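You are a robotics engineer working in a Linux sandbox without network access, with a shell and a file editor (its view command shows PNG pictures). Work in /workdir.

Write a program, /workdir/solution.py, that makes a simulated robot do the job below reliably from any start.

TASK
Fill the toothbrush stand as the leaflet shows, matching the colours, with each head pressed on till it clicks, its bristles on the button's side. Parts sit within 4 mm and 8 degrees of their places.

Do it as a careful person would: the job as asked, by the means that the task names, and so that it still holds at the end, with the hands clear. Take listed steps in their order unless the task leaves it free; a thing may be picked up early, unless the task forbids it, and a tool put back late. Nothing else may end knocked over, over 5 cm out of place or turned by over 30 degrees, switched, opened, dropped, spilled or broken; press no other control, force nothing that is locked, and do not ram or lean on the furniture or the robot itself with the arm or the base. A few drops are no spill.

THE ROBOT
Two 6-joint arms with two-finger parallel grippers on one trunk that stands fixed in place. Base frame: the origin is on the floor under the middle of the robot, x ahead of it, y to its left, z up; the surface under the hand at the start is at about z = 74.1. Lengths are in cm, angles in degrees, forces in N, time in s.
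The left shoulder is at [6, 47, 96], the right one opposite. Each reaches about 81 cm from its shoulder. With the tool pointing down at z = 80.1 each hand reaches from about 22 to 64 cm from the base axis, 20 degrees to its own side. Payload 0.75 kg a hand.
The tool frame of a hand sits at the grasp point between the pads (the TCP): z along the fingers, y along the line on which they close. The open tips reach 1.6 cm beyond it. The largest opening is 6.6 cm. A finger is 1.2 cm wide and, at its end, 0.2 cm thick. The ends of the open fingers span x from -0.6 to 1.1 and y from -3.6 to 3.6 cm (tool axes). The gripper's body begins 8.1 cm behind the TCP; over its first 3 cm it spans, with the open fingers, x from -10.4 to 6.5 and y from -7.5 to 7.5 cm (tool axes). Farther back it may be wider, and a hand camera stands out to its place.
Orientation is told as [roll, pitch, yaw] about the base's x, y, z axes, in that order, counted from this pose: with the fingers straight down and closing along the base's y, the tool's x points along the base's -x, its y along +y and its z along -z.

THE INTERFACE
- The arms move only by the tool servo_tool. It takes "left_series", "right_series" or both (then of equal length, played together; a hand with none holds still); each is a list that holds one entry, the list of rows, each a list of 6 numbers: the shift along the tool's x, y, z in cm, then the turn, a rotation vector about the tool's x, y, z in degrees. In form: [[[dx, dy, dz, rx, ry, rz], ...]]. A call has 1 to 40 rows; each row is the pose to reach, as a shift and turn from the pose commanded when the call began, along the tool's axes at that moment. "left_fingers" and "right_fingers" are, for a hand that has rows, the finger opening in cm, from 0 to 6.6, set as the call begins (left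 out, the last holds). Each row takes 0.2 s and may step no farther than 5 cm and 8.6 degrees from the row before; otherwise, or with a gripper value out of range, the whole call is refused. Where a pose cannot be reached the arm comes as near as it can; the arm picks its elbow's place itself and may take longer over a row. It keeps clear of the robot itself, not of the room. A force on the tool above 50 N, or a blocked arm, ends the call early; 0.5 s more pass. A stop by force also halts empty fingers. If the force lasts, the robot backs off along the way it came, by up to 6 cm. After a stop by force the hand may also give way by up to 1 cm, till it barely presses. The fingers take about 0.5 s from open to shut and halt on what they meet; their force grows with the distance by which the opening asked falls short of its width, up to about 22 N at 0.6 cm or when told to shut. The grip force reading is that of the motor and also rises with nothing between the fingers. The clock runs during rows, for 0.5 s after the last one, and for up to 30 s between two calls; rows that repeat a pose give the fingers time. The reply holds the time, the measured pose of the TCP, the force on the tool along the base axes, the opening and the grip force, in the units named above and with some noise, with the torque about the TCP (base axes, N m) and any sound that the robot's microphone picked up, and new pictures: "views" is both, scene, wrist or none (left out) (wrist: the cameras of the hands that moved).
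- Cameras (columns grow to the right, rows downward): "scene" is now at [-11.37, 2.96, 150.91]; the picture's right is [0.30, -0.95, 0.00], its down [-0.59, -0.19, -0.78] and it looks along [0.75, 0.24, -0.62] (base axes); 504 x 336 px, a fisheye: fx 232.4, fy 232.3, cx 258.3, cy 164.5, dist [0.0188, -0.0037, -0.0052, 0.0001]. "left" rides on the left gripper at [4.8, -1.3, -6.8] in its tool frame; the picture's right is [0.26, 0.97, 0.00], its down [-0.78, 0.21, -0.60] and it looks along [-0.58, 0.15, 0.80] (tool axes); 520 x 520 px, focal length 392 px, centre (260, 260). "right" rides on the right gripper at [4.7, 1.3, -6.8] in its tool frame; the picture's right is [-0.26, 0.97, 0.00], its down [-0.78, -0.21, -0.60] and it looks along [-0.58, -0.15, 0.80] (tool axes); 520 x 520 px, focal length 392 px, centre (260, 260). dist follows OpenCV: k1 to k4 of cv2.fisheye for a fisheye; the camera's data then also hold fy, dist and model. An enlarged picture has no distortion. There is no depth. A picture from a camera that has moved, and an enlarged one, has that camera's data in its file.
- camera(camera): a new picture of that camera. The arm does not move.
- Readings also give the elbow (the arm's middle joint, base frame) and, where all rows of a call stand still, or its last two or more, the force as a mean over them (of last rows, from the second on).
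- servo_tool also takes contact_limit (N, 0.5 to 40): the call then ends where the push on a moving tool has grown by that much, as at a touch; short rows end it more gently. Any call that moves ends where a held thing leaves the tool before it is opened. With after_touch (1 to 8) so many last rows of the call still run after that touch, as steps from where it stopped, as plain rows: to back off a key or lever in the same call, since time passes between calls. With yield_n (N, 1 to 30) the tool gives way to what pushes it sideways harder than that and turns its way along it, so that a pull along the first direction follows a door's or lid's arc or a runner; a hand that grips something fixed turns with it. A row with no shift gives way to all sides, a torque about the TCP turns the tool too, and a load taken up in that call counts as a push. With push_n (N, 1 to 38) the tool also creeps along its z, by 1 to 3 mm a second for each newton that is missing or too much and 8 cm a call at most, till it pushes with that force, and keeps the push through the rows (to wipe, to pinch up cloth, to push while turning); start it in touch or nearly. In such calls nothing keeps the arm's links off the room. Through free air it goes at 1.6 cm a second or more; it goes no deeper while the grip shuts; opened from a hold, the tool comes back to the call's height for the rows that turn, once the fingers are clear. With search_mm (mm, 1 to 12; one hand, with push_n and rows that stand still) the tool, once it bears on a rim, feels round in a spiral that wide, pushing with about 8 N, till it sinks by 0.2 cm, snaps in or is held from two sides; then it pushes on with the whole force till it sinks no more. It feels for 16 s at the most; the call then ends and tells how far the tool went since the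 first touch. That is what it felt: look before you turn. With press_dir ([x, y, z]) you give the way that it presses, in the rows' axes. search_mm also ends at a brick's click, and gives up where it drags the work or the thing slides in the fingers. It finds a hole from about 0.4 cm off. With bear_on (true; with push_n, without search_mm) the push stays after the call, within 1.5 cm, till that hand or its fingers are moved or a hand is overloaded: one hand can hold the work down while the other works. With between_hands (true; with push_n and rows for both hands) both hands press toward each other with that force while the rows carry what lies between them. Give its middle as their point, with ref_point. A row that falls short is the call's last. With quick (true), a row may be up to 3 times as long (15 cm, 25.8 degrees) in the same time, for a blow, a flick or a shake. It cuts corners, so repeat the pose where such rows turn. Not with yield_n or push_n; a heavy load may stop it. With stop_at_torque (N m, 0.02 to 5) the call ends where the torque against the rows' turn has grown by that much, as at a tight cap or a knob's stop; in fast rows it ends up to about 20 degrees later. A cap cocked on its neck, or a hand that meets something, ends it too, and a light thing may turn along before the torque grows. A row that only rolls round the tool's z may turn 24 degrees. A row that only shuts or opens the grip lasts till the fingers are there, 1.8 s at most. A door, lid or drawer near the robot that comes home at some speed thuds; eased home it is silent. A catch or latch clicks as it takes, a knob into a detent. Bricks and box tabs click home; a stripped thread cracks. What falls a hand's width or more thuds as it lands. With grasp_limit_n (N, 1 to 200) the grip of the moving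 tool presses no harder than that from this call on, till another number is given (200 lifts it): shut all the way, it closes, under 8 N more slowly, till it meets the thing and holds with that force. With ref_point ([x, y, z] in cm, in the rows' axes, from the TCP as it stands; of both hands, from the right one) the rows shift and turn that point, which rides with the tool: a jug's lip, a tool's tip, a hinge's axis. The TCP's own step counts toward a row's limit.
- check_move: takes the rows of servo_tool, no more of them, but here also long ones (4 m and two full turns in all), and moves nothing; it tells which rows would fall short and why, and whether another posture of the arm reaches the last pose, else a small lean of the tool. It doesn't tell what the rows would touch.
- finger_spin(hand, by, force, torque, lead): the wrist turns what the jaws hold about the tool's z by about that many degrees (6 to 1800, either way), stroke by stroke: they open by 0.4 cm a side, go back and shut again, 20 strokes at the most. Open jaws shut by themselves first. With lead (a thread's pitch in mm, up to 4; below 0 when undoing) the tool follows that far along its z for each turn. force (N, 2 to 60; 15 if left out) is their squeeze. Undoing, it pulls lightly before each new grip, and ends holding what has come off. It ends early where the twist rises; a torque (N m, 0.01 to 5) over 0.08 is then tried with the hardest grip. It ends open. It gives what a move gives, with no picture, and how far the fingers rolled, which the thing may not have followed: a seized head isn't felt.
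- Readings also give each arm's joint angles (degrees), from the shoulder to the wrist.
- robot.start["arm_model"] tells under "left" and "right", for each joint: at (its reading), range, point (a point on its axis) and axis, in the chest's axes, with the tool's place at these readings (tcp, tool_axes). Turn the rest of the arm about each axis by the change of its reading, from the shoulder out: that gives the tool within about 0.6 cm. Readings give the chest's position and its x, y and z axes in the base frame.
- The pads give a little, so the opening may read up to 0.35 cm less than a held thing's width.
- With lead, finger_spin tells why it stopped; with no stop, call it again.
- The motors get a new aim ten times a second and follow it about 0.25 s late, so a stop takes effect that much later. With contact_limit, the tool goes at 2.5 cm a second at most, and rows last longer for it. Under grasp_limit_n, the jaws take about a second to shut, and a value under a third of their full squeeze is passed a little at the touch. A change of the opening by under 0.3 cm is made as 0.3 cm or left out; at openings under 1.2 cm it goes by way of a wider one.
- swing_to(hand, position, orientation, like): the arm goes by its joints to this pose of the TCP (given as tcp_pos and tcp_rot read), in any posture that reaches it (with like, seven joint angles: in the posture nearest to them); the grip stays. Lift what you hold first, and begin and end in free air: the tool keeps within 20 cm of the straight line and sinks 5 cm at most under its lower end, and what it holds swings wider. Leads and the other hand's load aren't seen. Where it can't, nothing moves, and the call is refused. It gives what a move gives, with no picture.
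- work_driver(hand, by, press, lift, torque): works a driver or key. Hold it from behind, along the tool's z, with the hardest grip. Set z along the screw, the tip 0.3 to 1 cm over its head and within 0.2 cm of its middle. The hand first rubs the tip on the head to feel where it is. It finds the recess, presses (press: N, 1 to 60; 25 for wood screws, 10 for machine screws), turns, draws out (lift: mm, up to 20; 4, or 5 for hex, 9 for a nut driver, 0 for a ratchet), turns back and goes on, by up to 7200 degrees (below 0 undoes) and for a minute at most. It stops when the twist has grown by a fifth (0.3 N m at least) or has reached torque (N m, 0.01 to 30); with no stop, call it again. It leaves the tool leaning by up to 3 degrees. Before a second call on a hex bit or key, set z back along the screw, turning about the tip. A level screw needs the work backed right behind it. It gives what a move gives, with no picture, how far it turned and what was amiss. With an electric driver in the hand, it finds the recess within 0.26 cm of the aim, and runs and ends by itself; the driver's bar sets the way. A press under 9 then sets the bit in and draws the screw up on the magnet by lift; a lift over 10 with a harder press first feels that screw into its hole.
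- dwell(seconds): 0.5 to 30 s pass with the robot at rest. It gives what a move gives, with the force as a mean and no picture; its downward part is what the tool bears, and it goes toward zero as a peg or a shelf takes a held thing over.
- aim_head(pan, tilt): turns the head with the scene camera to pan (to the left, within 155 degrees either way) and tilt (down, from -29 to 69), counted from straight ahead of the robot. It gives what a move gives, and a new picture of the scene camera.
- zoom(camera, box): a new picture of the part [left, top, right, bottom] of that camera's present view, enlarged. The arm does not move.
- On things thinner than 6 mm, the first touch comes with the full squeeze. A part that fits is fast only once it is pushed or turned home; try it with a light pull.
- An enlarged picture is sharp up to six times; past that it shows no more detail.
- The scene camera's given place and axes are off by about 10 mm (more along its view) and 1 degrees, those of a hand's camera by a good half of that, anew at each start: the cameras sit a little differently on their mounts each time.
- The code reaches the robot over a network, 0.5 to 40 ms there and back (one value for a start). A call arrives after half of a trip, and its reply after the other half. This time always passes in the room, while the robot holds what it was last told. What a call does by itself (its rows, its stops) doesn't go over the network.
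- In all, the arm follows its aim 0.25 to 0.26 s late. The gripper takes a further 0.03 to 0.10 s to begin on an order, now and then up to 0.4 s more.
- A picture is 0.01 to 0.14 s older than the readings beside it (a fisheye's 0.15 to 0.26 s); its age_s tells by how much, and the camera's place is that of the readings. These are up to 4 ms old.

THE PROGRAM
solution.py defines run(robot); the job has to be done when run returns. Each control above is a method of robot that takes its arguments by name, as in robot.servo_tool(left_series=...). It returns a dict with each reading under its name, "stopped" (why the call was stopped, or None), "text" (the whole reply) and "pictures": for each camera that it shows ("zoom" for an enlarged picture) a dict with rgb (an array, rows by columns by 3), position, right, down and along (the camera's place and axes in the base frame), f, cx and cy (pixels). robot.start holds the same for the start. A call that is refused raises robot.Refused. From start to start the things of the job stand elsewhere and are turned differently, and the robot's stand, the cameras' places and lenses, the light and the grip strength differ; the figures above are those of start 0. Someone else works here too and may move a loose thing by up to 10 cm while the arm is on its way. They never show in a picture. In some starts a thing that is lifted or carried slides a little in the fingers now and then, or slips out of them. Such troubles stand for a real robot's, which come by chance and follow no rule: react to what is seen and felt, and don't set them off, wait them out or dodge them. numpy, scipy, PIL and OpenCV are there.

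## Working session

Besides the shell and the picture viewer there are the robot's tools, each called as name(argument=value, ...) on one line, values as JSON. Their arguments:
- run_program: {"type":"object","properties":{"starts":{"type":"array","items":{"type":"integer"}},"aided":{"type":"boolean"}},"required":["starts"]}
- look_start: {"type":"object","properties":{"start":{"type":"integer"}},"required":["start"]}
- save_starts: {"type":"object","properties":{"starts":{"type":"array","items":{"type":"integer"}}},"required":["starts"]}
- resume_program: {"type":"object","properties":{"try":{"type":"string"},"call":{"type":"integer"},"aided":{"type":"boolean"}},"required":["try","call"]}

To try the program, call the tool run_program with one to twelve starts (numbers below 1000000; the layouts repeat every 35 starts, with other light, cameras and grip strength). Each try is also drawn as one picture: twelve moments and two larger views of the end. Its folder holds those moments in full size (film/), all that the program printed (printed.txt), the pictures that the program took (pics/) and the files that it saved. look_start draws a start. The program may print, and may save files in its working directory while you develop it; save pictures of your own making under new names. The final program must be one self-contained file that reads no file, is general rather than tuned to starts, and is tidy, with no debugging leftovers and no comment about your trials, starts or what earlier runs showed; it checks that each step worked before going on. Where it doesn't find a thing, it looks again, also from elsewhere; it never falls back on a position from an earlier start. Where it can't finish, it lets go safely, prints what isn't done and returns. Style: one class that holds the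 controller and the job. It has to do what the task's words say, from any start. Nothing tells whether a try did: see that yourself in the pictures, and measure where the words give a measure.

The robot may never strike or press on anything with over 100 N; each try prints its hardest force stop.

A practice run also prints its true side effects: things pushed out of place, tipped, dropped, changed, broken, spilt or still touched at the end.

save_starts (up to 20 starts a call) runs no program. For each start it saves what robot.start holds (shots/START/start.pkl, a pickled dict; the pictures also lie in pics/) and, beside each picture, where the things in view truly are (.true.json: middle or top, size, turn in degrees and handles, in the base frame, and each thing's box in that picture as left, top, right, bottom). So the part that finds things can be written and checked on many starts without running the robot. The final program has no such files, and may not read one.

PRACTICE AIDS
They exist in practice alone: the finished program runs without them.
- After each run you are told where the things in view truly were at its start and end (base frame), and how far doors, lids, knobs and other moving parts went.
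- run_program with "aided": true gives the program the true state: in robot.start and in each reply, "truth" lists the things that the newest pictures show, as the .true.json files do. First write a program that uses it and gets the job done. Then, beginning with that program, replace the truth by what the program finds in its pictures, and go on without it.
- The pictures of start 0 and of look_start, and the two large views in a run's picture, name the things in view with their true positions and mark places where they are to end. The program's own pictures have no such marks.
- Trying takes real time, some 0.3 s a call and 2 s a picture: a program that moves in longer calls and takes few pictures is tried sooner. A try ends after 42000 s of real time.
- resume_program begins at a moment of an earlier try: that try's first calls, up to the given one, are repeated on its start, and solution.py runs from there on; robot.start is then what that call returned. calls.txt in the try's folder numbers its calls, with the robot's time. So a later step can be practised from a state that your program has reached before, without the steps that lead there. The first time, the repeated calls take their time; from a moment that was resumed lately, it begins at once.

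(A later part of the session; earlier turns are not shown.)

run_program(starts=[52,42,70,71,73,74,79,80,84,86,87,88], aided=true)

```text
start 52: the program ran to its end; ended at 1909 s after 1200 calls; force stops 0; side effects: none; picture: runs/023_start52/film.png
truly, at the start (base frame, cm): blue toothbrush handle middle [50.6, -30.8, 82.3], turned -96.0 degrees; blue marker ring middle [50.0, 11.1, 74.9], turned -122.0 degrees; brush head cover middle [31.9, 21.0, 75.0], turned -101.0 degrees; pink toothbrush handle middle [54.4, 8.6, 82.3], turned -96.0 degrees; pink marker ring middle [43.6, -23.6, 74.9], turned 39.0 degrees; brush head cover middle [35.2, -34.1, 79.5], turned 132.0 degrees; green toothbrush handle middle [51.1, -25.4, 82.3], turned -96.0 degrees; green marker ring middle [37.8, 6.4, 74.9], turned 39.0 degrees; brush head cover middle [28.8, -8.8, 75.0], turned 89.0 degrees; yellow toothbrush handle middle [54.9, 14.0, 82.3], turned -96.0 degrees; yellow marker ring middle [38.9, -11.2, 74.9], turned -89.0 degrees; brush head cover middle [32.1, -39.3, 79.5], turned 143.0 degrees; mint toothpaste tube middle [56.4, 26.9, 81.2], turned 27.0 degrees; dental floss dispenser middle [30.1, -12.9, 76.1], turned -146.0 degrees; sand timer middle [33.0, 16.3, 75.1], turned -97.0 degrees; tooth mug middle [66.1, -41.0, 77.5], turned -154.0 degrees
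truly, at the end (base frame, cm): blue toothbrush handle middle [47.2, 2.3, 82.8], turned -95.0 degrees; blue marker ring middle [47.2, 2.3, 88.1], turned -73.0 degrees; brush head cover middle [47.2, 2.3, 91.3], turned 53.0 degrees; pink toothbrush handle middle [46.4, -4.4, 82.8], turned -95.0 degrees; pink marker ring middle [46.4, -4.4, 88.1], turned -53.0 degrees; brush head cover middle [46.0, -11.1, 91.3], turned 159.0 degrees; green toothbrush handle middle [45.9, -11.1, 82.8], turned -97.0 degrees; green marker ring middle [45.9, -11.0, 88.1], turned 16.0 degrees; brush head cover middle [45.1, -17.8, 91.3], turned -39.0 degrees; yellow toothbrush handle middle [45.2, -17.8, 82.8], turned -96.0 degrees; yellow marker ring middle [45.2, -17.8, 88.1], turned -2.0 degrees; brush head cover middle [46.4, -4.4, 91.3], turned 57.0 degrees; mint toothpaste tube middle [53.3, 1.7, 81.7], turned 84.0 degrees; dental floss dispenser middle [52.8, -5.0, 77.5], turned 171.0 degrees; sand timer middle [52.1, -11.7, 79.2], turned 20.0 degrees; tooth mug middle [51.4, -18.5, 78.9], turned 141.0 degrees
Trying again: the mug is not where it was.
The stand is filled.

start 42: the program ran to its end; ended at 1770 s after 1170 calls; force stops 0; side effects: none; picture: runs/023_start42/film.png
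truly, at the start (base frame, cm): blue toothbrush handle middle [42.4, -39.6, 83.0], turned -103.0 degrees; blue marker ring middle [35.9, -9.5, 75.7], turned -19.0 degrees; brush head cover middle [37.0, 12.7, 80.3], turned -118.0 degrees; pink toothbrush handle middle [50.6, -2.3, 83.0], turned -103.0 degrees; pink marker ring middle [36.6, -33.4, 75.7], turned 87.0 degrees; brush head cover middle [22.1, -32.4, 79.4], turned 154.0 degrees; green toothbrush handle middle [43.5, -34.5, 83.0], turned -103.0 degrees; brush head cover middle [63.0, 14.5, 79.4], turned -166.0 degrees; yellow toothbrush handle middle [51.8, 2.7, 83.0], turned -103.0 degrees; yellow marker ring middle [32.4, -5.2, 75.7], turned 53.0 degrees; brush head cover middle [32.2, -38.4, 80.3], turned -4.0 degrees; mint toothpaste tube middle [29.9, 7.6, 81.0], turned -119.0 degrees; dental floss dispenser middle [24.8, -18.7, 76.9], turned -139.0 degrees; sand timer middle [31.6, 0.5, 78.5], turned 171.0 degrees; tooth mug middle [53.4, -44.8, 78.3], turned 175.0 degrees; new brush head middle [36.8, 0.7, 78.8], turned -103.0 degrees
truly, at the end (base frame, cm): blue toothbrush handle middle [43.0, -7.1, 83.5], turned -101.0 degrees; blue marker ring middle [43.0, -7.1, 88.8], turned 15.0 degrees; brush head cover middle [40.0, -20.1, 91.8], turned -147.0 degrees; pink toothbrush handle middle [41.5, -13.7, 83.5], turned -104.0 degrees; pink marker ring middle [41.5, -13.7, 88.8], turned -91.0 degrees; brush head cover middle [41.5, -13.7, 91.8], turned -170.0 degrees; green toothbrush handle middle [40.0, -20.2, 83.5], turned -103.0 degrees; green marker ring middle [40.0, -20.2, 88.8], turned 66.0 degrees; brush head cover middle [43.0, -7.2, 91.8], turned 168.0 degrees; yellow toothbrush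 handle middle [38.6, -26.7, 83.5], turned -103.0 degrees; yellow marker ring middle [38.6, -26.7, 88.8], turned 37.0 degrees; brush head cover middle [38.6, -26.7, 91.8], turned 15.0 degrees; mint toothpaste tube middle [48.8, -8.6, 82.5], turned -104.0 degrees; dental floss dispenser middle [47.5, -15.0, 78.3], turned -148.0 degrees; sand timer middle [46.1, -21.5, 80.0], turned 159.0 degrees; tooth mug middle [44.5, -28.0, 79.7], turned 102.0 degrees
The stand is filled.

start 70: the program ran to its end; ended at 1898 s after 1183 calls; force stops 0; side effects: none; picture: runs/023_start70/film.png
truly, at the start (base frame, cm): blue toothbrush handle middle [44.9, -21.7, 82.4], turned -96.0 degrees; brush head cover middle [35.4, 33.7, 79.8], turned 146.0 degrees; pink toothbrush handle middle [48.6, 16.0, 82.4], turned -96.0 degrees; brush head cover middle [55.3, -22.9, 78.9], turned -6.0 degrees; green toothbrush handle middle [45.4, -16.6, 82.4], turned -96.0 degrees; brush head cover middle [59.1, 22.6, 78.9], turned -144.0 degrees; yellow toothbrush handle middle [49.2, 21.1, 82.4], turned -96.0 degrees; brush head cover middle [24.4, -13.4, 78.9], turned -162.0 degrees; mint toothpaste tube middle [33.8, 39.2, 80.5], turned -11.0 degrees; dental floss dispenser middle [27.4, -33.7, 77.4], turned 51.0 degrees; sand timer middle [59.4, 36.9, 78.1], turned 92.0 degrees; tooth mug middle [40.2, -37.6, 78.3], turned -32.0 degrees; new brush head middle [34.9, 17.4, 78.4], turned -96.0 degrees; new brush head middle [35.5, 22.5, 78.4], turned -96.0 degrees; new brush head middle [31.1, -20.4, 78.4], turned -96.0 degrees; toothbrush stand middle [43.7, 0.0, 76.3], turned -96.0 degrees
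truly, at the end (base frame, cm): blue toothbrush handle middle [41.8, 9.9, 82.9], turned -93.0 degrees; blue marker ring middle [41.8, 9.9, 88.0], turned 83.0 degrees; brush head cover middle [41.2, 3.5, 91.0], turned 81.0 degrees; pink toothbrush handle middle [41.1, 3.5, 82.9], turned -95.0 degrees; pink marker ring middle [41.2, 3.4, 88.0], turned -66.0 degrees; brush head cover middle [39.9, -9.4, 91.0], turned 12.0 degrees; green toothbrush handle middle [40.4, -3.0, 82.9], turned -96.0 degrees; green marker ring middle [40.5, -3.0, 88.0], turned 132.0 degrees; brush head cover middle [41.8, 9.9, 91.0], turned -172.0 degrees; yellow toothbrush handle middle [39.9, -9.4, 82.9], turned -96.0 degrees; yellow marker ring middle [39.8, -9.3, 88.0], turned -67.0 degrees; brush head cover middle [40.4, -3.0, 91.0], turned -156.0 degrees; mint toothpaste tube middle [47.7, 9.3, 81.9], turned 86.0 degrees; dental floss dispenser middle [46.9, 3.0, 77.9], turned 166.0 degrees; sand timer middle [46.3, -3.5, 79.5], turned 56.0 degrees; tooth mug middle [45.7, -9.9, 79.2], turned -86.0 degrees
The stand is filled.

start 71: the program ran to its end; ended at 1812 s after 1157 calls; force stops 0; side effects: none; picture: runs/023_start71/film.png
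truly, at the start (base frame, cm): blue toothbrush handle middle [48.7, -34.4, 81.5], turned -97.0 degrees; blue marker ring middle [37.5, -20.8, 74.3], turned -29.0 degrees; brush head cover middle [60.1, 9.7, 77.9], turned 122.0 degrees; pink toothbrush handle middle [53.1, 3.4, 81.5], turned -97.0 degrees; pink marker ring middle [35.4, -4.6, 74.3], turned 125.0 degrees; brush head cover middle [27.7, -33.7, 77.9], turned 36.0 degrees; green toothbrush handle middle [49.3, -29.3, 81.5], turned -97.0 degrees; green marker ring middle [38.4, 0.6, 74.3], turned 74.0 degrees; brush head cover middle [31.7, 16.1, 77.9], turned 33.0 degrees; yellow toothbrush handle middle [53.7, 8.5, 81.5], turned -97.0 degrees; yellow marker ring middle [34.1, -11.0, 74.3], turned 95.0 degrees; brush head cover middle [25.9, -27.4, 74.4], turned 86.0 degrees; mint toothpaste tube middle [41.5, 23.3, 80.4], turned 115.0 degrees; dental floss dispenser middle [27.9, -14.8, 75.5], turned 113.0 degrees; sand timer middle [30.0, -1.2, 77.1], turned 7.0 degrees; tooth mug middle [45.5, -41.6, 77.7], turned 9.0 degrees
truly, at the end (base frame, cm): blue toothbrush handle middle [45.9, -2.3, 82.0], turned -98.0 degrees; blue marker ring middle [45.8, -2.4, 87.1], turned 56.0 degrees; brush head cover middle [45.9, -2.2, 90.2], turned 107.0 degrees; pink toothbrush handle middle [45.1, -8.8, 82.0], turned -97.0 degrees; pink marker ring middle [45.1, -8.8, 87.1], turned 110.0 degrees; brush head cover middle [44.3, -15.4, 90.2], turned 84.0 degrees; green toothbrush handle middle [44.4, -15.4, 82.0], turned -99.0 degrees; green marker ring middle [44.4, -15.4, 87.1], turned 82.0 degrees; brush head cover middle [45.2, -8.8, 90.2], turned -42.0 degrees; yellow toothbrush handle middle [43.6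, -21.9, 82.0], turned -98.0 degrees; yellow marker ring middle [43.6, -21.9, 87.1], turned 87.0 degrees; brush head cover middle [43.7, -21.9, 90.2], turned 26.0 degrees; mint toothpaste tube middle [51.9, -3.1, 80.9], turned -97.0 degrees; dental floss dispenser middle [51.2, -9.6, 76.8], turned 111.0 degrees; sand timer middle [50.2, -16.2, 78.5], turned -13.0 degrees; tooth mug middle [49.6, -22.7, 78.2], turned -80.0 degrees
The stand is filled.

start 73: the program ran to its end; ended at 2128 s after 1261 calls; force stops 0; side effects: none; picture: runs/023_start73/film.png
truly, at the start (base frame, cm): blue toothbrush handle middle [56.1, -31.0, 81.9], turned -79.0 degrees; blue marker ring middle [35.8, -4.3, 75.1], turned 36.0 degrees; brush head cover middle [29.0, -12.2, 78.5], turned 69.0 degrees; pink toothbrush handle middle [48.7, 7.7, 81.9], turned -79.0 degrees; pink marker ring middle [38.5, 8.9, 75.1], turned -3.0 degrees; brush head cover middle [35.4, -41.5, 78.5], turned 169.0 degrees; green toothbrush handle middle [55.1, -25.8, 81.9], turned -79.0 degrees; green marker ring middle [35.4, 0.6, 75.1], turned -136.0 degrees; brush head cover middle [30.7, 22.3, 79.3], turned 74.0 degrees; yellow toothbrush handle middle [47.7, 12.9, 81.9], turned -79.0 degrees; yellow marker ring middle [38.7, -24.3, 75.1], turned 160.0 degrees; brush head cover middle [54.8, -44.7, 79.3], turned -44.0 degrees; mint toothpaste tube middle [62.8, 21.9, 80.0], turned -112.0 degrees; dental floss dispenser middle [51.7, -38.6, 77.0], turned -166.0 degrees; sand timer middle [26.2, 11.1, 77.7], turned -174.0 degrees; tooth mug middle [47.7, -46.7, 78.3], turned 78.0 degrees
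truly, at the end (base frame, cm): blue toothbrush handle middle [44.1, -1.0, 82.4], turned -79.0 degrees; blue marker ring middle [44.1, -1.0, 87.3], turned 32.0 degrees; brush head cover middle [45.3, -7.0, 90.1], turned 17.0 degrees; pink toothbrush handle middle [45.3, -7.1, 82.4], turned -80.0 degrees; pink marker ring middle [45.3, -7.1, 87.3], turned 66.0 degrees; brush head cover middle [46.5, -13.3, 90.1], turned -120.0 degrees; green toothbrush handle middle [46.5, -13.2, 82.4], turned -79.0 degrees; green marker ring middle [46.5, -13.3, 87.3], turned -155.0 degrees; brush head cover middle [47.6, -19.3, 90.1], turned 9.0 degrees; yellow toothbrush handle middle [47.7, -19.3, 82.4], turned -79.0 degrees; yellow marker ring middle [47.6, -19.3, 87.3], turned -164.0 degrees; brush head cover middle [44.1, -0.9, 90.1], turned -76.0 degrees; mint toothpaste tube middle [49.8, 0.0, 81.4], turned -82.0 degrees; dental floss dispenser middle [50.9, -5.9, 77.5], turned -110.0 degrees; sand timer middle [52.2, -12.1, 79.1], turned 153.0 degrees; tooth mug middle [53.3, -18.2, 78.8], turned 26.0 degrees
The stand is filled.

start 74: the program ran to its end; ended at 2208 s after 1404 calls; force stops 0; side effects: none; picture: runs/023_start74/film.png
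truly, at the start (base frame, cm): blue toothbrush handle middle [48.7, -27.8, 81.7], turned -96.0 degrees; blue marker ring middle [44.7, 13.6, 74.5], turned 30.0 degrees; brush head cover middle [28.2, 5.9, 78.1], turned -5.0 degrees; pink toothbrush handle middle [52.4, 11.0, 81.7], turned -96.0 degrees; pink marker ring middle [36.8, 8.3, 74.5], turned -115.0 degrees; brush head cover middle [57.5, -34.5, 78.1], turned 120.0 degrees; green toothbrush handle middle [49.2, -22.6, 81.7], turned -96.0 degrees; green marker ring middle [35.4, 3.4, 74.5], turned -59.0 degrees; brush head cover middle [67.3, 27.7, 78.1], turned 154.0 degrees; yellow toothbrush handle middle [53.0, 16.3, 81.7], turned -96.0 degrees; yellow marker ring middle [39.5, 1.3, 74.5], turned -113.0 degrees; brush head cover middle [58.1, -6.0, 78.1], turned -125.0 degrees; mint toothpaste tube middle [62.4, 14.6, 79.8], turned -15.0 degrees; dental floss dispenser middle [27.9, -24.5, 75.6], turned -47.0 degrees; sand timer middle [48.8, 26.0, 78.1], turned -24.0 degrees; tooth mug middle [35.5, -39.2, 77.9], turned -8.0 degrees
truly, at the end (base frame, cm): blue toothbrush handle middle [45.5, 4.8, 82.2], turned -94.0 degrees; blue marker ring middle [45.5, 4.7, 87.4], turned 107.0 degrees; brush head cover middle [44.9, -1.7, 90.5], turned -22.0 degrees; pink toothbrush handle middle [44.9, -1.8, 82.2], turned -94.0 degrees; pink marker ring middle [44.8, -1.8, 87.4], turned 32.0 degrees; brush head cover middle [43.7, -15.0, 90.5], turned 145.0 degrees; green toothbrush handle middle [44.2, -8.4, 82.2], turned -96.0 degrees; green marker ring middle [44.2, -8.4, 87.4], turned -108.0 degrees; brush head cover middle [45.5, 4.8, 90.5], turned 133.0 degrees; yellow toothbrush handle middle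 [43.6, -15.0, 82.2], turned -96.0 degrees; yellow marker ring middle [43.6, -15.0, 87.4], turned -89.0 degrees; brush head cover middle [44.2, -8.4, 90.5], turned -122.0 degrees; mint toothpaste tube middle [51.5, 4.1, 81.1], turned 85.0 degrees; dental floss dispenser middle [51.0, -2.4, 77.0], turned 38.0 degrees; sand timer middle [50.3, -9.1, 78.6], turned 36.0 degrees; tooth mug middle [49.6, -15.5, 78.4], turned -81.0 degrees
Trying again: the blue ring is not where it was.
The stand is filled.

start 79: the program ran to its end; ended at 1894 s after 1233 calls; force stops 0; side effects: none; picture: runs/023_start79/film.png
truly, at the start (base frame, cm): blue toothbrush handle middle [58.3, -12.9, 81.6], turned -76.0 degrees; brush head cover middle [57.1, 18.9, 78.2], turned 90.0 degrees; pink toothbrush handle middle [48.6, 24.6, 81.6], turned -76.0 degrees; pink marker ring middle [42.3, 24.0, 74.8], turned 77.0 degrees; brush head cover middle [36.2, -18.4, 78.2], turned -38.0 degrees; green toothbrush handle middle [57.0, -7.8, 81.6], turned -76.0 degrees; green marker ring middle [41.6, -8.4, 74.8], turned -99.0 degrees; brush head cover middle [33.3, 32.8, 79.0], turned 134.0 degrees; yellow toothbrush handle middle [47.3, 29.7, 81.6], turned -76.0 degrees; brush head cover middle [31.2, 1.7, 74.8], turned -75.0 degrees; mint toothpaste tube middle [53.6, 41.9, 79.7], turned 95.0 degrees; dental floss dispenser middle [40.5, -29.4, 75.8], turned 5.0 degrees; sand timer middle [24.1, 29.9, 77.4], turned -45.0 degrees; tooth mug middle [60.4, -26.6, 78.0], turned -118.0 degrees; new brush head middle [43.0, -11.4, 77.7], turned -76.0 degrees; new brush head middle [44.3, -16.5, 77.7], turned -76.0 degrees
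truly, at the end (base frame, cm): blue toothbrush handle middle [44.3, 15.9, 82.1], turned -75.0 degrees; blue marker ring middle [44.3, 15.9, 87.0], turned 22.0 degrees; brush head cover middle [47.4, 3.7, 89.9], turned 117.0 degrees; pink toothbrush handle middle [45.8, 9.8, 82.1], turned -74.0 degrees; brush head cover middle [45.8, 9.8, 89.9], turned -44.0 degrees; green toothbrush handle middle [47.3, 3.7, 82.1], turned -76.0 degrees; green marker ring middle [47.3, 3.7, 87.0], turned -116.0 degrees; brush head cover middle [44.3, 15.9, 89.9], turned 115.0 degrees; yellow toothbrush handle middle [48.9, -2.2, 82.1], turned -76.0 degrees; yellow marker ring middle [48.8, -2.2, 87.0], turned 167.0 degrees; brush head cover middle [48.9, -2.2, 89.9], turned -93.0 degrees; mint toothpaste tube middle [49.9, 17.4, 81.1], turned 105.0 degrees; dental floss dispenser middle [51.5, 11.2, 77.2], turned 138.0 degrees; sand timer middle [53.0, 5.2, 78.7], turned 32.0 degrees; tooth mug middle [54.5, -0.7, 78.5], turned -150.0 degrees; new brush head middle [47.2, 3.7, 90.8], turned -78.0 degrees
Trying again: the left arm stopped early (stopped in row 6 (left hand): the held thing left the tool; the commanded pose is now the measured one).
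The stand is filled.

start 80: the program ran to its end; ended at 1980 s after 1017 calls; force stops 0; side effects: none; picture: runs/023_start80/film.png
truly, at the start (base frame, cm): blue toothbrush handle middle [48.6, -26.7, 82.6], turned -93.0 degrees; blue marker ring middle [34.8, 1.9, 75.7], turned -8.0 degrees; brush head cover middle [50.4, 33.4, 80.0], turned 136.0 degrees; pink toothbrush handle middle [50.9, 13.5, 82.6], turned -93.0 degrees; pink marker ring middle [34.5, -6.5, 75.7], turned 18.0 degrees; brush head cover middle [51.5, -34.9, 80.0], turned 147.0 degrees; green toothbrush handle middle [48.9, -21.3, 82.6], turned -93.0 degrees; green marker ring middle [43.9, 17.0, 75.7], turned 130.0 degrees; brush head cover middle [28.6, 10.8, 79.2], turned -66.0 degrees; yellow toothbrush handle middle [51.2, 19.0, 82.6], turned -93.0 degrees; yellow marker ring middle [39.6, -19.2, 75.7], turned -149.0 degrees; brush head cover middle [58.2, -32.1, 79.2], turned -76.0 degrees; mint toothpaste tube middle [44.1, 33.2, 81.6], turned 152.0 degrees; dental floss dispenser middle [55.8, -21.7, 76.8], turned 179.0 degrees; sand timer middle [57.6, 12.9, 78.4], turned -14.0 degrees; tooth mug middle [27.6, -30.8, 78.1], turned 145.0 degrees
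truly, at the end (base frame, cm): blue toothbrush handle middle [44.2, 6.1, 83.1], turned -92.0 degrees; blue marker ring middle [44.2, 6.0, 88.1], turned 5.0 degrees; brush head cover middle [50.4, 33.4, 80.0], turned 136.0 degrees; pink toothbrush handle middle [43.8, -0.4, 83.1], turned -94.0 degrees; pink marker ring middle [43.9, -0.3, 88.1], turned 58.0 degrees; brush head cover middle [51.5, -34.9, 80.0], turned 147.0 degrees; green toothbrush handle middle [43.4, -6.8, 83.1], turned -93.0 degrees; green marker ring middle [43.4, -6.7, 88.1], turned 163.0 degrees; brush head cover middle [28.6, 10.8, 79.2], turned -66.0 degrees; yellow toothbrush handle middle [43.0, -13.1, 83.1], turned -95.0 degrees; yellow marker ring middle [42.9, -13.1, 88.1], turned 102.0 degrees; brush head cover middle [58.2, -32.1, 79.2], turned -76.0 degrees; mint toothpaste tube middle [50.0, 5.6, 82.1], turned 85.0 degrees; dental floss dispenser middle [49.7, -0.6, 78.1], turned 86.0 degrees; sand timer middle [49.3, -6.9, 79.7], turned 7.0 degrees; tooth mug middle [48.9, -13.4, 79.5], turned 71.0 degrees
Trying again: the left arm stopped early (stopped in row 7 (left hand): the held thing left the tool; the commanded pose is now the measured one).
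Trying again: the yellow ring does not sit right.
Not done: no way is left to go on; the yellow ring is not in its place; the head is not in its place; the head is not in its place; the head is not in its place; the head is not in its place; the cover is not in its place; the cover is not in its place; the cover is not in its place; the cover is not in its place.

start 84: the program ran to its end; ended at 1799 s after 1213 calls; force stops 0; side effects: none; picture: runs/023_start84/film.png
truly, at the start (base frame, cm): blue toothbrush handle middle [54.0, -15.6, 81.6], turned -87.0 degrees; blue marker ring middle [41.3, 21.8, 74.4], turned -125.0 degrees; brush head cover middle [35.4, 32.3, 78.9], turned 38.0 degrees; pink toothbrush handle middle [51.7, 22.4, 81.6], turned -87.0 degrees; pink marker ring middle [48.7, -13.8, 74.4], turned -108.0 degrees; brush head cover middle [42.2, -20.6, 78.9], turned 128.0 degrees; green toothbrush handle middle [53.7, -10.4, 81.6], turned -87.0 degrees; green marker ring middle [38.8, 7.3, 74.4], turned 148.0 degrees; brush head cover middle [40.7, 31.9, 78.9], turned -119.0 degrees; yellow toothbrush handle middle [51.4, 27.6, 81.6], turned -87.0 degrees; brush head cover middle [29.9, 0.5, 78.1], turned -100.0 degrees; mint toothpaste tube middle [60.1, 30.0, 79.8], turned -121.0 degrees; dental floss dispenser middle [42.4, -28.5, 76.4], turned -138.0 degrees; sand timer middle [29.4, 9.1, 77.3], turned -77.0 degrees; tooth mug middle [52.0, -29.6, 77.8], turned -74.0 degrees; new brush head middle [37.2, 26.7, 77.5], turned -87.0 degrees
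truly, at the end (base frame, cm): blue toothbrush handle middle [45.7, 15.6, 82.2], turned -86.0 degrees; blue marker ring middle [45.7, 15.6, 87.5], turned -168.0 degrees; brush head cover middle [46.1, 8.9, 90.5], turned -4.0 degrees; pink toothbrush handle middle [46.1, 8.9, 82.2], turned -86.0 degrees; pink marker ring middle [46.2, 8.9, 87.5], turned 149.0 degrees; brush head cover middle [46.9, -4.4, 90.5], turned 154.0 degrees; green toothbrush handle middle [46.5, 2.2, 82.2], turned -87.0 degrees; green marker ring middle [46.5, 2.1, 87.5], turned 138.0 degrees; brush head cover middle [45.7, 15.5, 90.5], turned -136.0 degrees; yellow toothbrush handle middle [46.9, -4.4, 82.2], turned -87.0 degrees; yellow marker ring middle [47.0, -4.4, 87.5], turned -37.0 degrees; brush head cover middle [46.6, 2.2, 90.5], turned -114.0 degrees; mint toothpaste tube middle [51.8, 16.0, 81.1], turned -85.0 degrees; dental floss dispenser middle [52.2, 9.2, 76.9], turned -55.0 degrees; sand timer middle [52.7, 2.5, 78.6], turned -74.0 degrees; tooth mug middle [53.0, -4.0, 78.4], turned 179.0 degrees
The stand is filled.

start 86: the program ran to its end; ended at 1776 s after 1153 calls; force stops 0; side effects: none; picture: runs/023_start86/film.png
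truly, at the start (base frame, cm): blue toothbrush handle middle [47.6, -24.9, 82.6], turned -103.0 degrees; blue marker ring middle [32.5, -8.7, 75.4], turned 70.0 degrees; brush head cover middle [44.3, 28.4, 80.1], turned -19.0 degrees; pink toothbrush handle middle [56.0, 11.9, 82.6], turned -103.0 degrees; pink marker ring middle [36.2, -13.6, 75.9], turned -176.0 degrees; brush head cover middle [57.8, -11.6, 79.2], turned -141.0 degrees; green toothbrush handle middle [48.8, -19.9, 82.6], turned -103.0 degrees; green marker ring middle [49.6, 14.7, 75.9], turned 26.0 degrees; brush head cover middle [52.9, 31.3, 80.1], turned 137.0 degrees; yellow toothbrush handle middle [57.2, 16.9, 82.6], turned -103.0 degrees; yellow marker ring middle [36.6, -1.4, 75.9], turned 117.0 degrees; brush head cover middle [38.6, -25.2, 80.1], turned 64.0 degrees; mint toothpaste tube middle [62.2, 27.5, 81.6], turned 157.0 degrees; dental floss dispenser middle [56.5, -39.5, 76.9], turned 42.0 degrees; sand timer middle [36.3, 29.2, 78.4], turned 163.0 degrees; tooth mug middle [36.7, -39.1, 78.6], turned 50.0 degrees
truly, at the end (base frame, cm): blue toothbrush handle middle [48.5, 6.3, 83.1], turned -104.0 degrees; blue marker ring middle [48.5, 6.3, 87.9], turned 173.0 degrees; brush head cover middle [48.5, 6.4, 90.8], turned -48.0 degrees; pink toothbrush handle middle [47.1, 0.3, 83.1], turned -103.0 degrees; brush head cover middle [47.1, 0.3, 90.8], turned -174.0 degrees; green toothbrush handle middle [45.8, -5.6, 83.1], turned -103.0 degrees; green marker ring middle [45.8, -5.6, 87.9], turned 107.0 degrees; brush head cover middle [44.4, -11.7, 90.8], turned -145.0 degrees; yellow toothbrush handle middle [44.4, -11.6, 83.1], turned -102.0 degrees; yellow marker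 ring middle [44.4, -11.6, 87.9], turned 117.0 degrees; brush head cover middle [45.8, -5.6, 90.8], turned 97.0 degrees; mint toothpaste tube middle [54.0, 5.1, 82.1], turned -101.0 degrees; dental floss dispenser middle [52.6, -0.8, 78.2], turned 72.0 degrees; sand timer middle [51.3, -7.0, 79.8], turned 48.0 degrees; tooth mug middle [49.9, -12.9, 79.5], turned 15.0 degrees; new brush head middle [47.0, 0.3, 91.7], turned -104.0 degrees
Trying again: the floss is not where it was.
Trying again: the fingers missed the blue ring.
The stand is filled.

start 87: the program ran to its end; ended at 1282 s after 632 calls; force stops 0; side effects: none; picture: runs/023_start87/film.png
truly, at the start (base frame, cm): blue toothbrush handle middle [50.6, -30.8, 82.3], turned -96.0 degrees; blue marker ring middle [50.0, 11.1, 74.9], turned -122.0 degrees; brush head cover middle [31.2, 20.5, 75.0], turned -96.0 degrees; pink toothbrush handle middle [54.4, 8.6, 82.3], turned -96.0 degrees; pink marker ring middle [43.6, -23.6, 74.9], turned 39.0 degrees; brush head cover middle [35.2, -34.1, 79.5], turned 132.0 degrees; green toothbrush handle middle [51.1, -25.4, 82.3], turned -96.0 degrees; green marker ring middle [37.8, 6.4, 74.9], turned 39.0 degrees; brush head cover middle [28.3, -8.4, 75.0], turned 86.0 degrees; yellow toothbrush handle middle [54.9, 13.9, 82.3], turned -96.0 degrees; yellow marker ring middle [38.9, -11.2, 74.9], turned -89.0 degrees; brush head cover middle [32.1, -39.3, 79.5], turned 143.0 degrees; mint toothpaste tube middle [56.4, 26.9, 81.2], turned 27.0 degrees; dental floss dispenser middle [30.1, -12.9, 76.1], turned -146.0 degrees; sand timer middle [32.4, 17.4, 75.1], turned -96.0 degrees; tooth mug middle [66.1, -41.0, 77.5],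 turned -154.0 degrees
truly, at the end (base frame, cm): blue toothbrush handle middle [50.6, -30.8, 82.3], turned -96.0 degrees; blue marker ring middle [50.0, 11.1, 74.9], turned -122.0 degrees; brush head cover middle [31.2, 20.5, 75.0], turned -96.0 degrees; pink toothbrush handle middle [54.4, 8.6, 82.3], turned -96.0 degrees; pink marker ring middle [43.6, -23.6, 74.9], turned 39.0 degrees; brush head cover middle [35.2, -34.1, 79.5], turned 132.0 degrees; green toothbrush handle middle [38.3, -2.1, 82.3], turned 9.0 degrees; green marker ring middle [52.2, 26.4, 74.9], turned 54.0 degrees; brush head cover middle [28.3, -8.4, 75.0], turned 86.0 degrees; yellow toothbrush handle middle [54.9, 13.9, 82.3], turned -96.0 degrees; yellow marker ring middle [49.3, -43.2, 74.9], turned -141.0 degrees; brush head cover middle [32.1, -39.3, 79.5], turned 143.0 degrees; mint toothpaste tube middle [53.4, 1.6, 81.7], turned 84.0 degrees; dental floss dispenser middle [52.7, -5.0, 77.5], turned 171.0 degrees; sand timer middle [32.4, 17.4, 75.1], turned -96.0 degrees; tooth mug middle [51.4, -18.5, 78.9], turned 169.0 degrees
Trying again: the right arm stopped early (stopped in row 5 (right hand): the held thing left the tool; the commanded pose is now the measured one).
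Not done: no way is left to go on; the timer is not in its place; the blue handle is not in its place; the pink handle is not in its place; the green handle is not in its place; the yellow handle is not in its place; the blue ring is not in its place; the pink ring is not in its place; the green ring is not in its place; the yellow ring is not in its place; the head is not in its place; the head is not in its place; the head is not in its place; the head is not in its place; the cover is not in its place; the cover is not in its place; the cover is not in its place; the cover is not in its place.

start 88: the program ran to its end; ended at 1855 s after 1193 calls; force stops 0; side effects: none; picture: runs/023_start88/film.png
truly, at the start (base frame, cm): blue toothbrush handle middle [57.9, -24.5, 82.5], turned -81.0 degrees; blue marker ring middle [40.0, 7.7, 75.3], turned -93.0 degrees; brush head cover middle [57.0, 18.5, 78.9], turned 177.0 degrees; pink toothbrush handle middle [51.7, 15.2, 82.5], turned -81.0 degrees; pink marker ring middle [49.9, -19.2, 75.3], turned 77.0 degrees; brush head cover middle [73.5, -20.9, 78.9], turned 104.0 degrees; green toothbrush handle middle [57.1, -19.1, 82.5], turned -81.0 degrees; green marker ring middle [35.4, -0.7, 74.8], turned -81.0 degrees; brush head cover middle [29.0, 10.6, 75.4], turned -80.0 degrees; yellow toothbrush handle middle [50.8, 20.5, 82.5], turned -81.0 degrees; yellow marker ring middle [40.8, -10.2, 75.3], turned -85.0 degrees; brush head cover middle [60.3, -29.8, 79.8], turned 1.0 degrees; mint toothpaste tube middle [30.6, 4.9, 80.6], turned -69.0 degrees; dental floss dispenser middle [35.1, -17.8, 75.8], turned -77.0 degrees; sand timer middle [37.3, 31.0, 79.0], turned 59.0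 degrees; tooth mug middle [48.1, -40.6, 78.7], turned -160.0 degrees
truly, at the end (base frame, cm): blue toothbrush handle middle [46.5, 6.8, 83.0], turned -81.0 degrees; blue marker ring middle [46.6, 6.8, 88.2], turned -64.0 degrees; brush head cover middle [46.6, 6.9, 91.2], turned 160.0 degrees; pink toothbrush handle middle [47.6, 0.4, 83.0], turned -81.0 degrees; pink marker ring middle [47.5, 0.4, 88.2], turned -3.0 degrees; brush head cover middle [47.6, 0.3, 91.2], turned 100.0 degrees; green toothbrush handle middle [48.6, -6.2, 83.0], turned -80.0 degrees; green marker ring middle [48.5, -6.2, 88.2], turned -162.0 degrees; brush head cover middle [49.5, -12.7, 91.2], turned -150.0 degrees; yellow toothbrush handle middle [49.6, -12.7, 83.0], turned -81.0 degrees; yellow marker ring middle [49.6, -12.7, 88.2], turned -93.0 degrees; brush head cover middle [48.5, -6.1, 91.2], turned 23.0 degrees; mint toothpaste tube middle [52.5, 7.6, 81.9], turned -81.0 degrees; dental floss dispenser middle [53.6, 1.3, 77.8], turned 174.0 degrees; tooth mug middle [55.6, -11.7, 79.2], turned -180.0 degrees; new brush head middle [48.5, -6.2, 92.2], turned -81.0 degrees
Trying again: the blue ring is not where it was.
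The stand is filled.
```

```bash
cd /workdir; wc -l src/*.py; cat make.sh; cat tools/seg.sh; cat tools/rv.py | head -60
```

```text
   206 src/a_geometry.py
   145 src/b_shapes.py
   282 src/c_vision.py
   216 src/d_motion.py
   219 src/e_look.py
   150 src/f_find.py
   134 src/g_plan.py
   238 src/h_handle.py
   155 src/i_job.py
    93 src/z_dev.py
     2 src/zz_full.py
    14 src/zz_press.py
    13 src/zz_stuck.py
  1867 total
#!/bin/bash
cd /workdir; cat src/[a-y]_*.py > main.py
if [ -n "$1" ]; then cat main.py src/z_dev.py src/zz_$1.py > solution.py; else cp main.py solution.py; fi
python3 -c "import solution"
#!/bin/bash
# seg.sh run_start from to
d=$(printf "/workdir/runs/%03d_start%s" ${1%_*} ${1#*_}); awk -v a=$2 -v b=$3 '{n=substr($1,2)+0} /^#/ && n>=a && n<=b' $d/dev.txt | grep -v "${4:-hover}" | sed -E 's/ +/ /g; s/ [0-9]+s / /' | cut -c1-170
"""rv.py rundir n [n ...]: the views of the measurements at those calls with the fitted outline"""
import sys; sys.path.insert(0,'/workdir/tools')
from data import *
exec(open('/workdir/src/z_dev.py').read())
START=pickle.load(open('/workdir/shots/0/start.pkl','rb'))
@functools.lru_cache(3)
def store(d): return pickle.load(open(d+'/store.pkl','rb'))
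def rundir(d): return d if '/' in d else '/workdir/runs/%03d_start%s'%(int(d.split('_')[0]),d.split('_')[1])
@functools.lru_cache(None)
def names(d): return [l[0] for l in pickle.load(open(d+'/log.pkl','rb'))]
def revive(d,e):
    s=restore(StandFiller(Record(start=START)),e.state); V=[]; s.white.setdefault('zoom',s.white.get('scene'))
    for v in e.views:
        v=fat(d,Record(**vars(v))); v.source='zoom' if names(d)[v.n]=='zoom' else v.arm; v.arm={a.name:a for a in s.arms}.get(v.arm); V.append(s.develop(v))
    return s,V
def pics(d,e,size=300,pad=1.5):
    s,V=revive(d,e); p=s.parts[e.part]; f=getattr(e,'fit',None); P=f.pose if f else p.pose; ims=[]
    for v in V:
        pts=[(outline(q.shape,P if q is p else q.pose,v,s.screens+s.part_solids([q])).pixels,(0,255,0) if q is p else (255,0,0)) for q in s.parts if q.pose is not None and norm(q.pose[:2,3]-P[:2,3])<2]
        if v.arm and norm(v.pose[:3,3]-P[:3,3])<22:
            im=cv2.resize(v.rgb,(size,size),interpolation=cv2.INTER_AREA); k=size/v.rgb.shape[0]
            for u,c in pts:
                for q in (u+.5)*k: im[int(q[1]),int(q[0])]=c
            im=im[::-1,::-1].copy()
        else: im=crop(v,apply(P,grid((-2,2),(-2,2),(-1,p.shape.height+1))),size,pad,pts,'%d %s %s'%(e.n,p.name,'' if f else 'NONE')); im=im[::-1,::-1] if v.arm else im
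        ims.append(im)
    return ims+[np.zeros((size,size,3),np.uint8)]*(-len(ims)%3)
if __name__=='__main__':
    ims=[]
    for a in sys.argv[1:]:
        if '_' in a: d=rundir(a)
        else: ims+=pics(d,[e for e in store(d) if e.n==int(a) and e.what=='measure'][0],260,1.15)
    sheet(ims,6)
```

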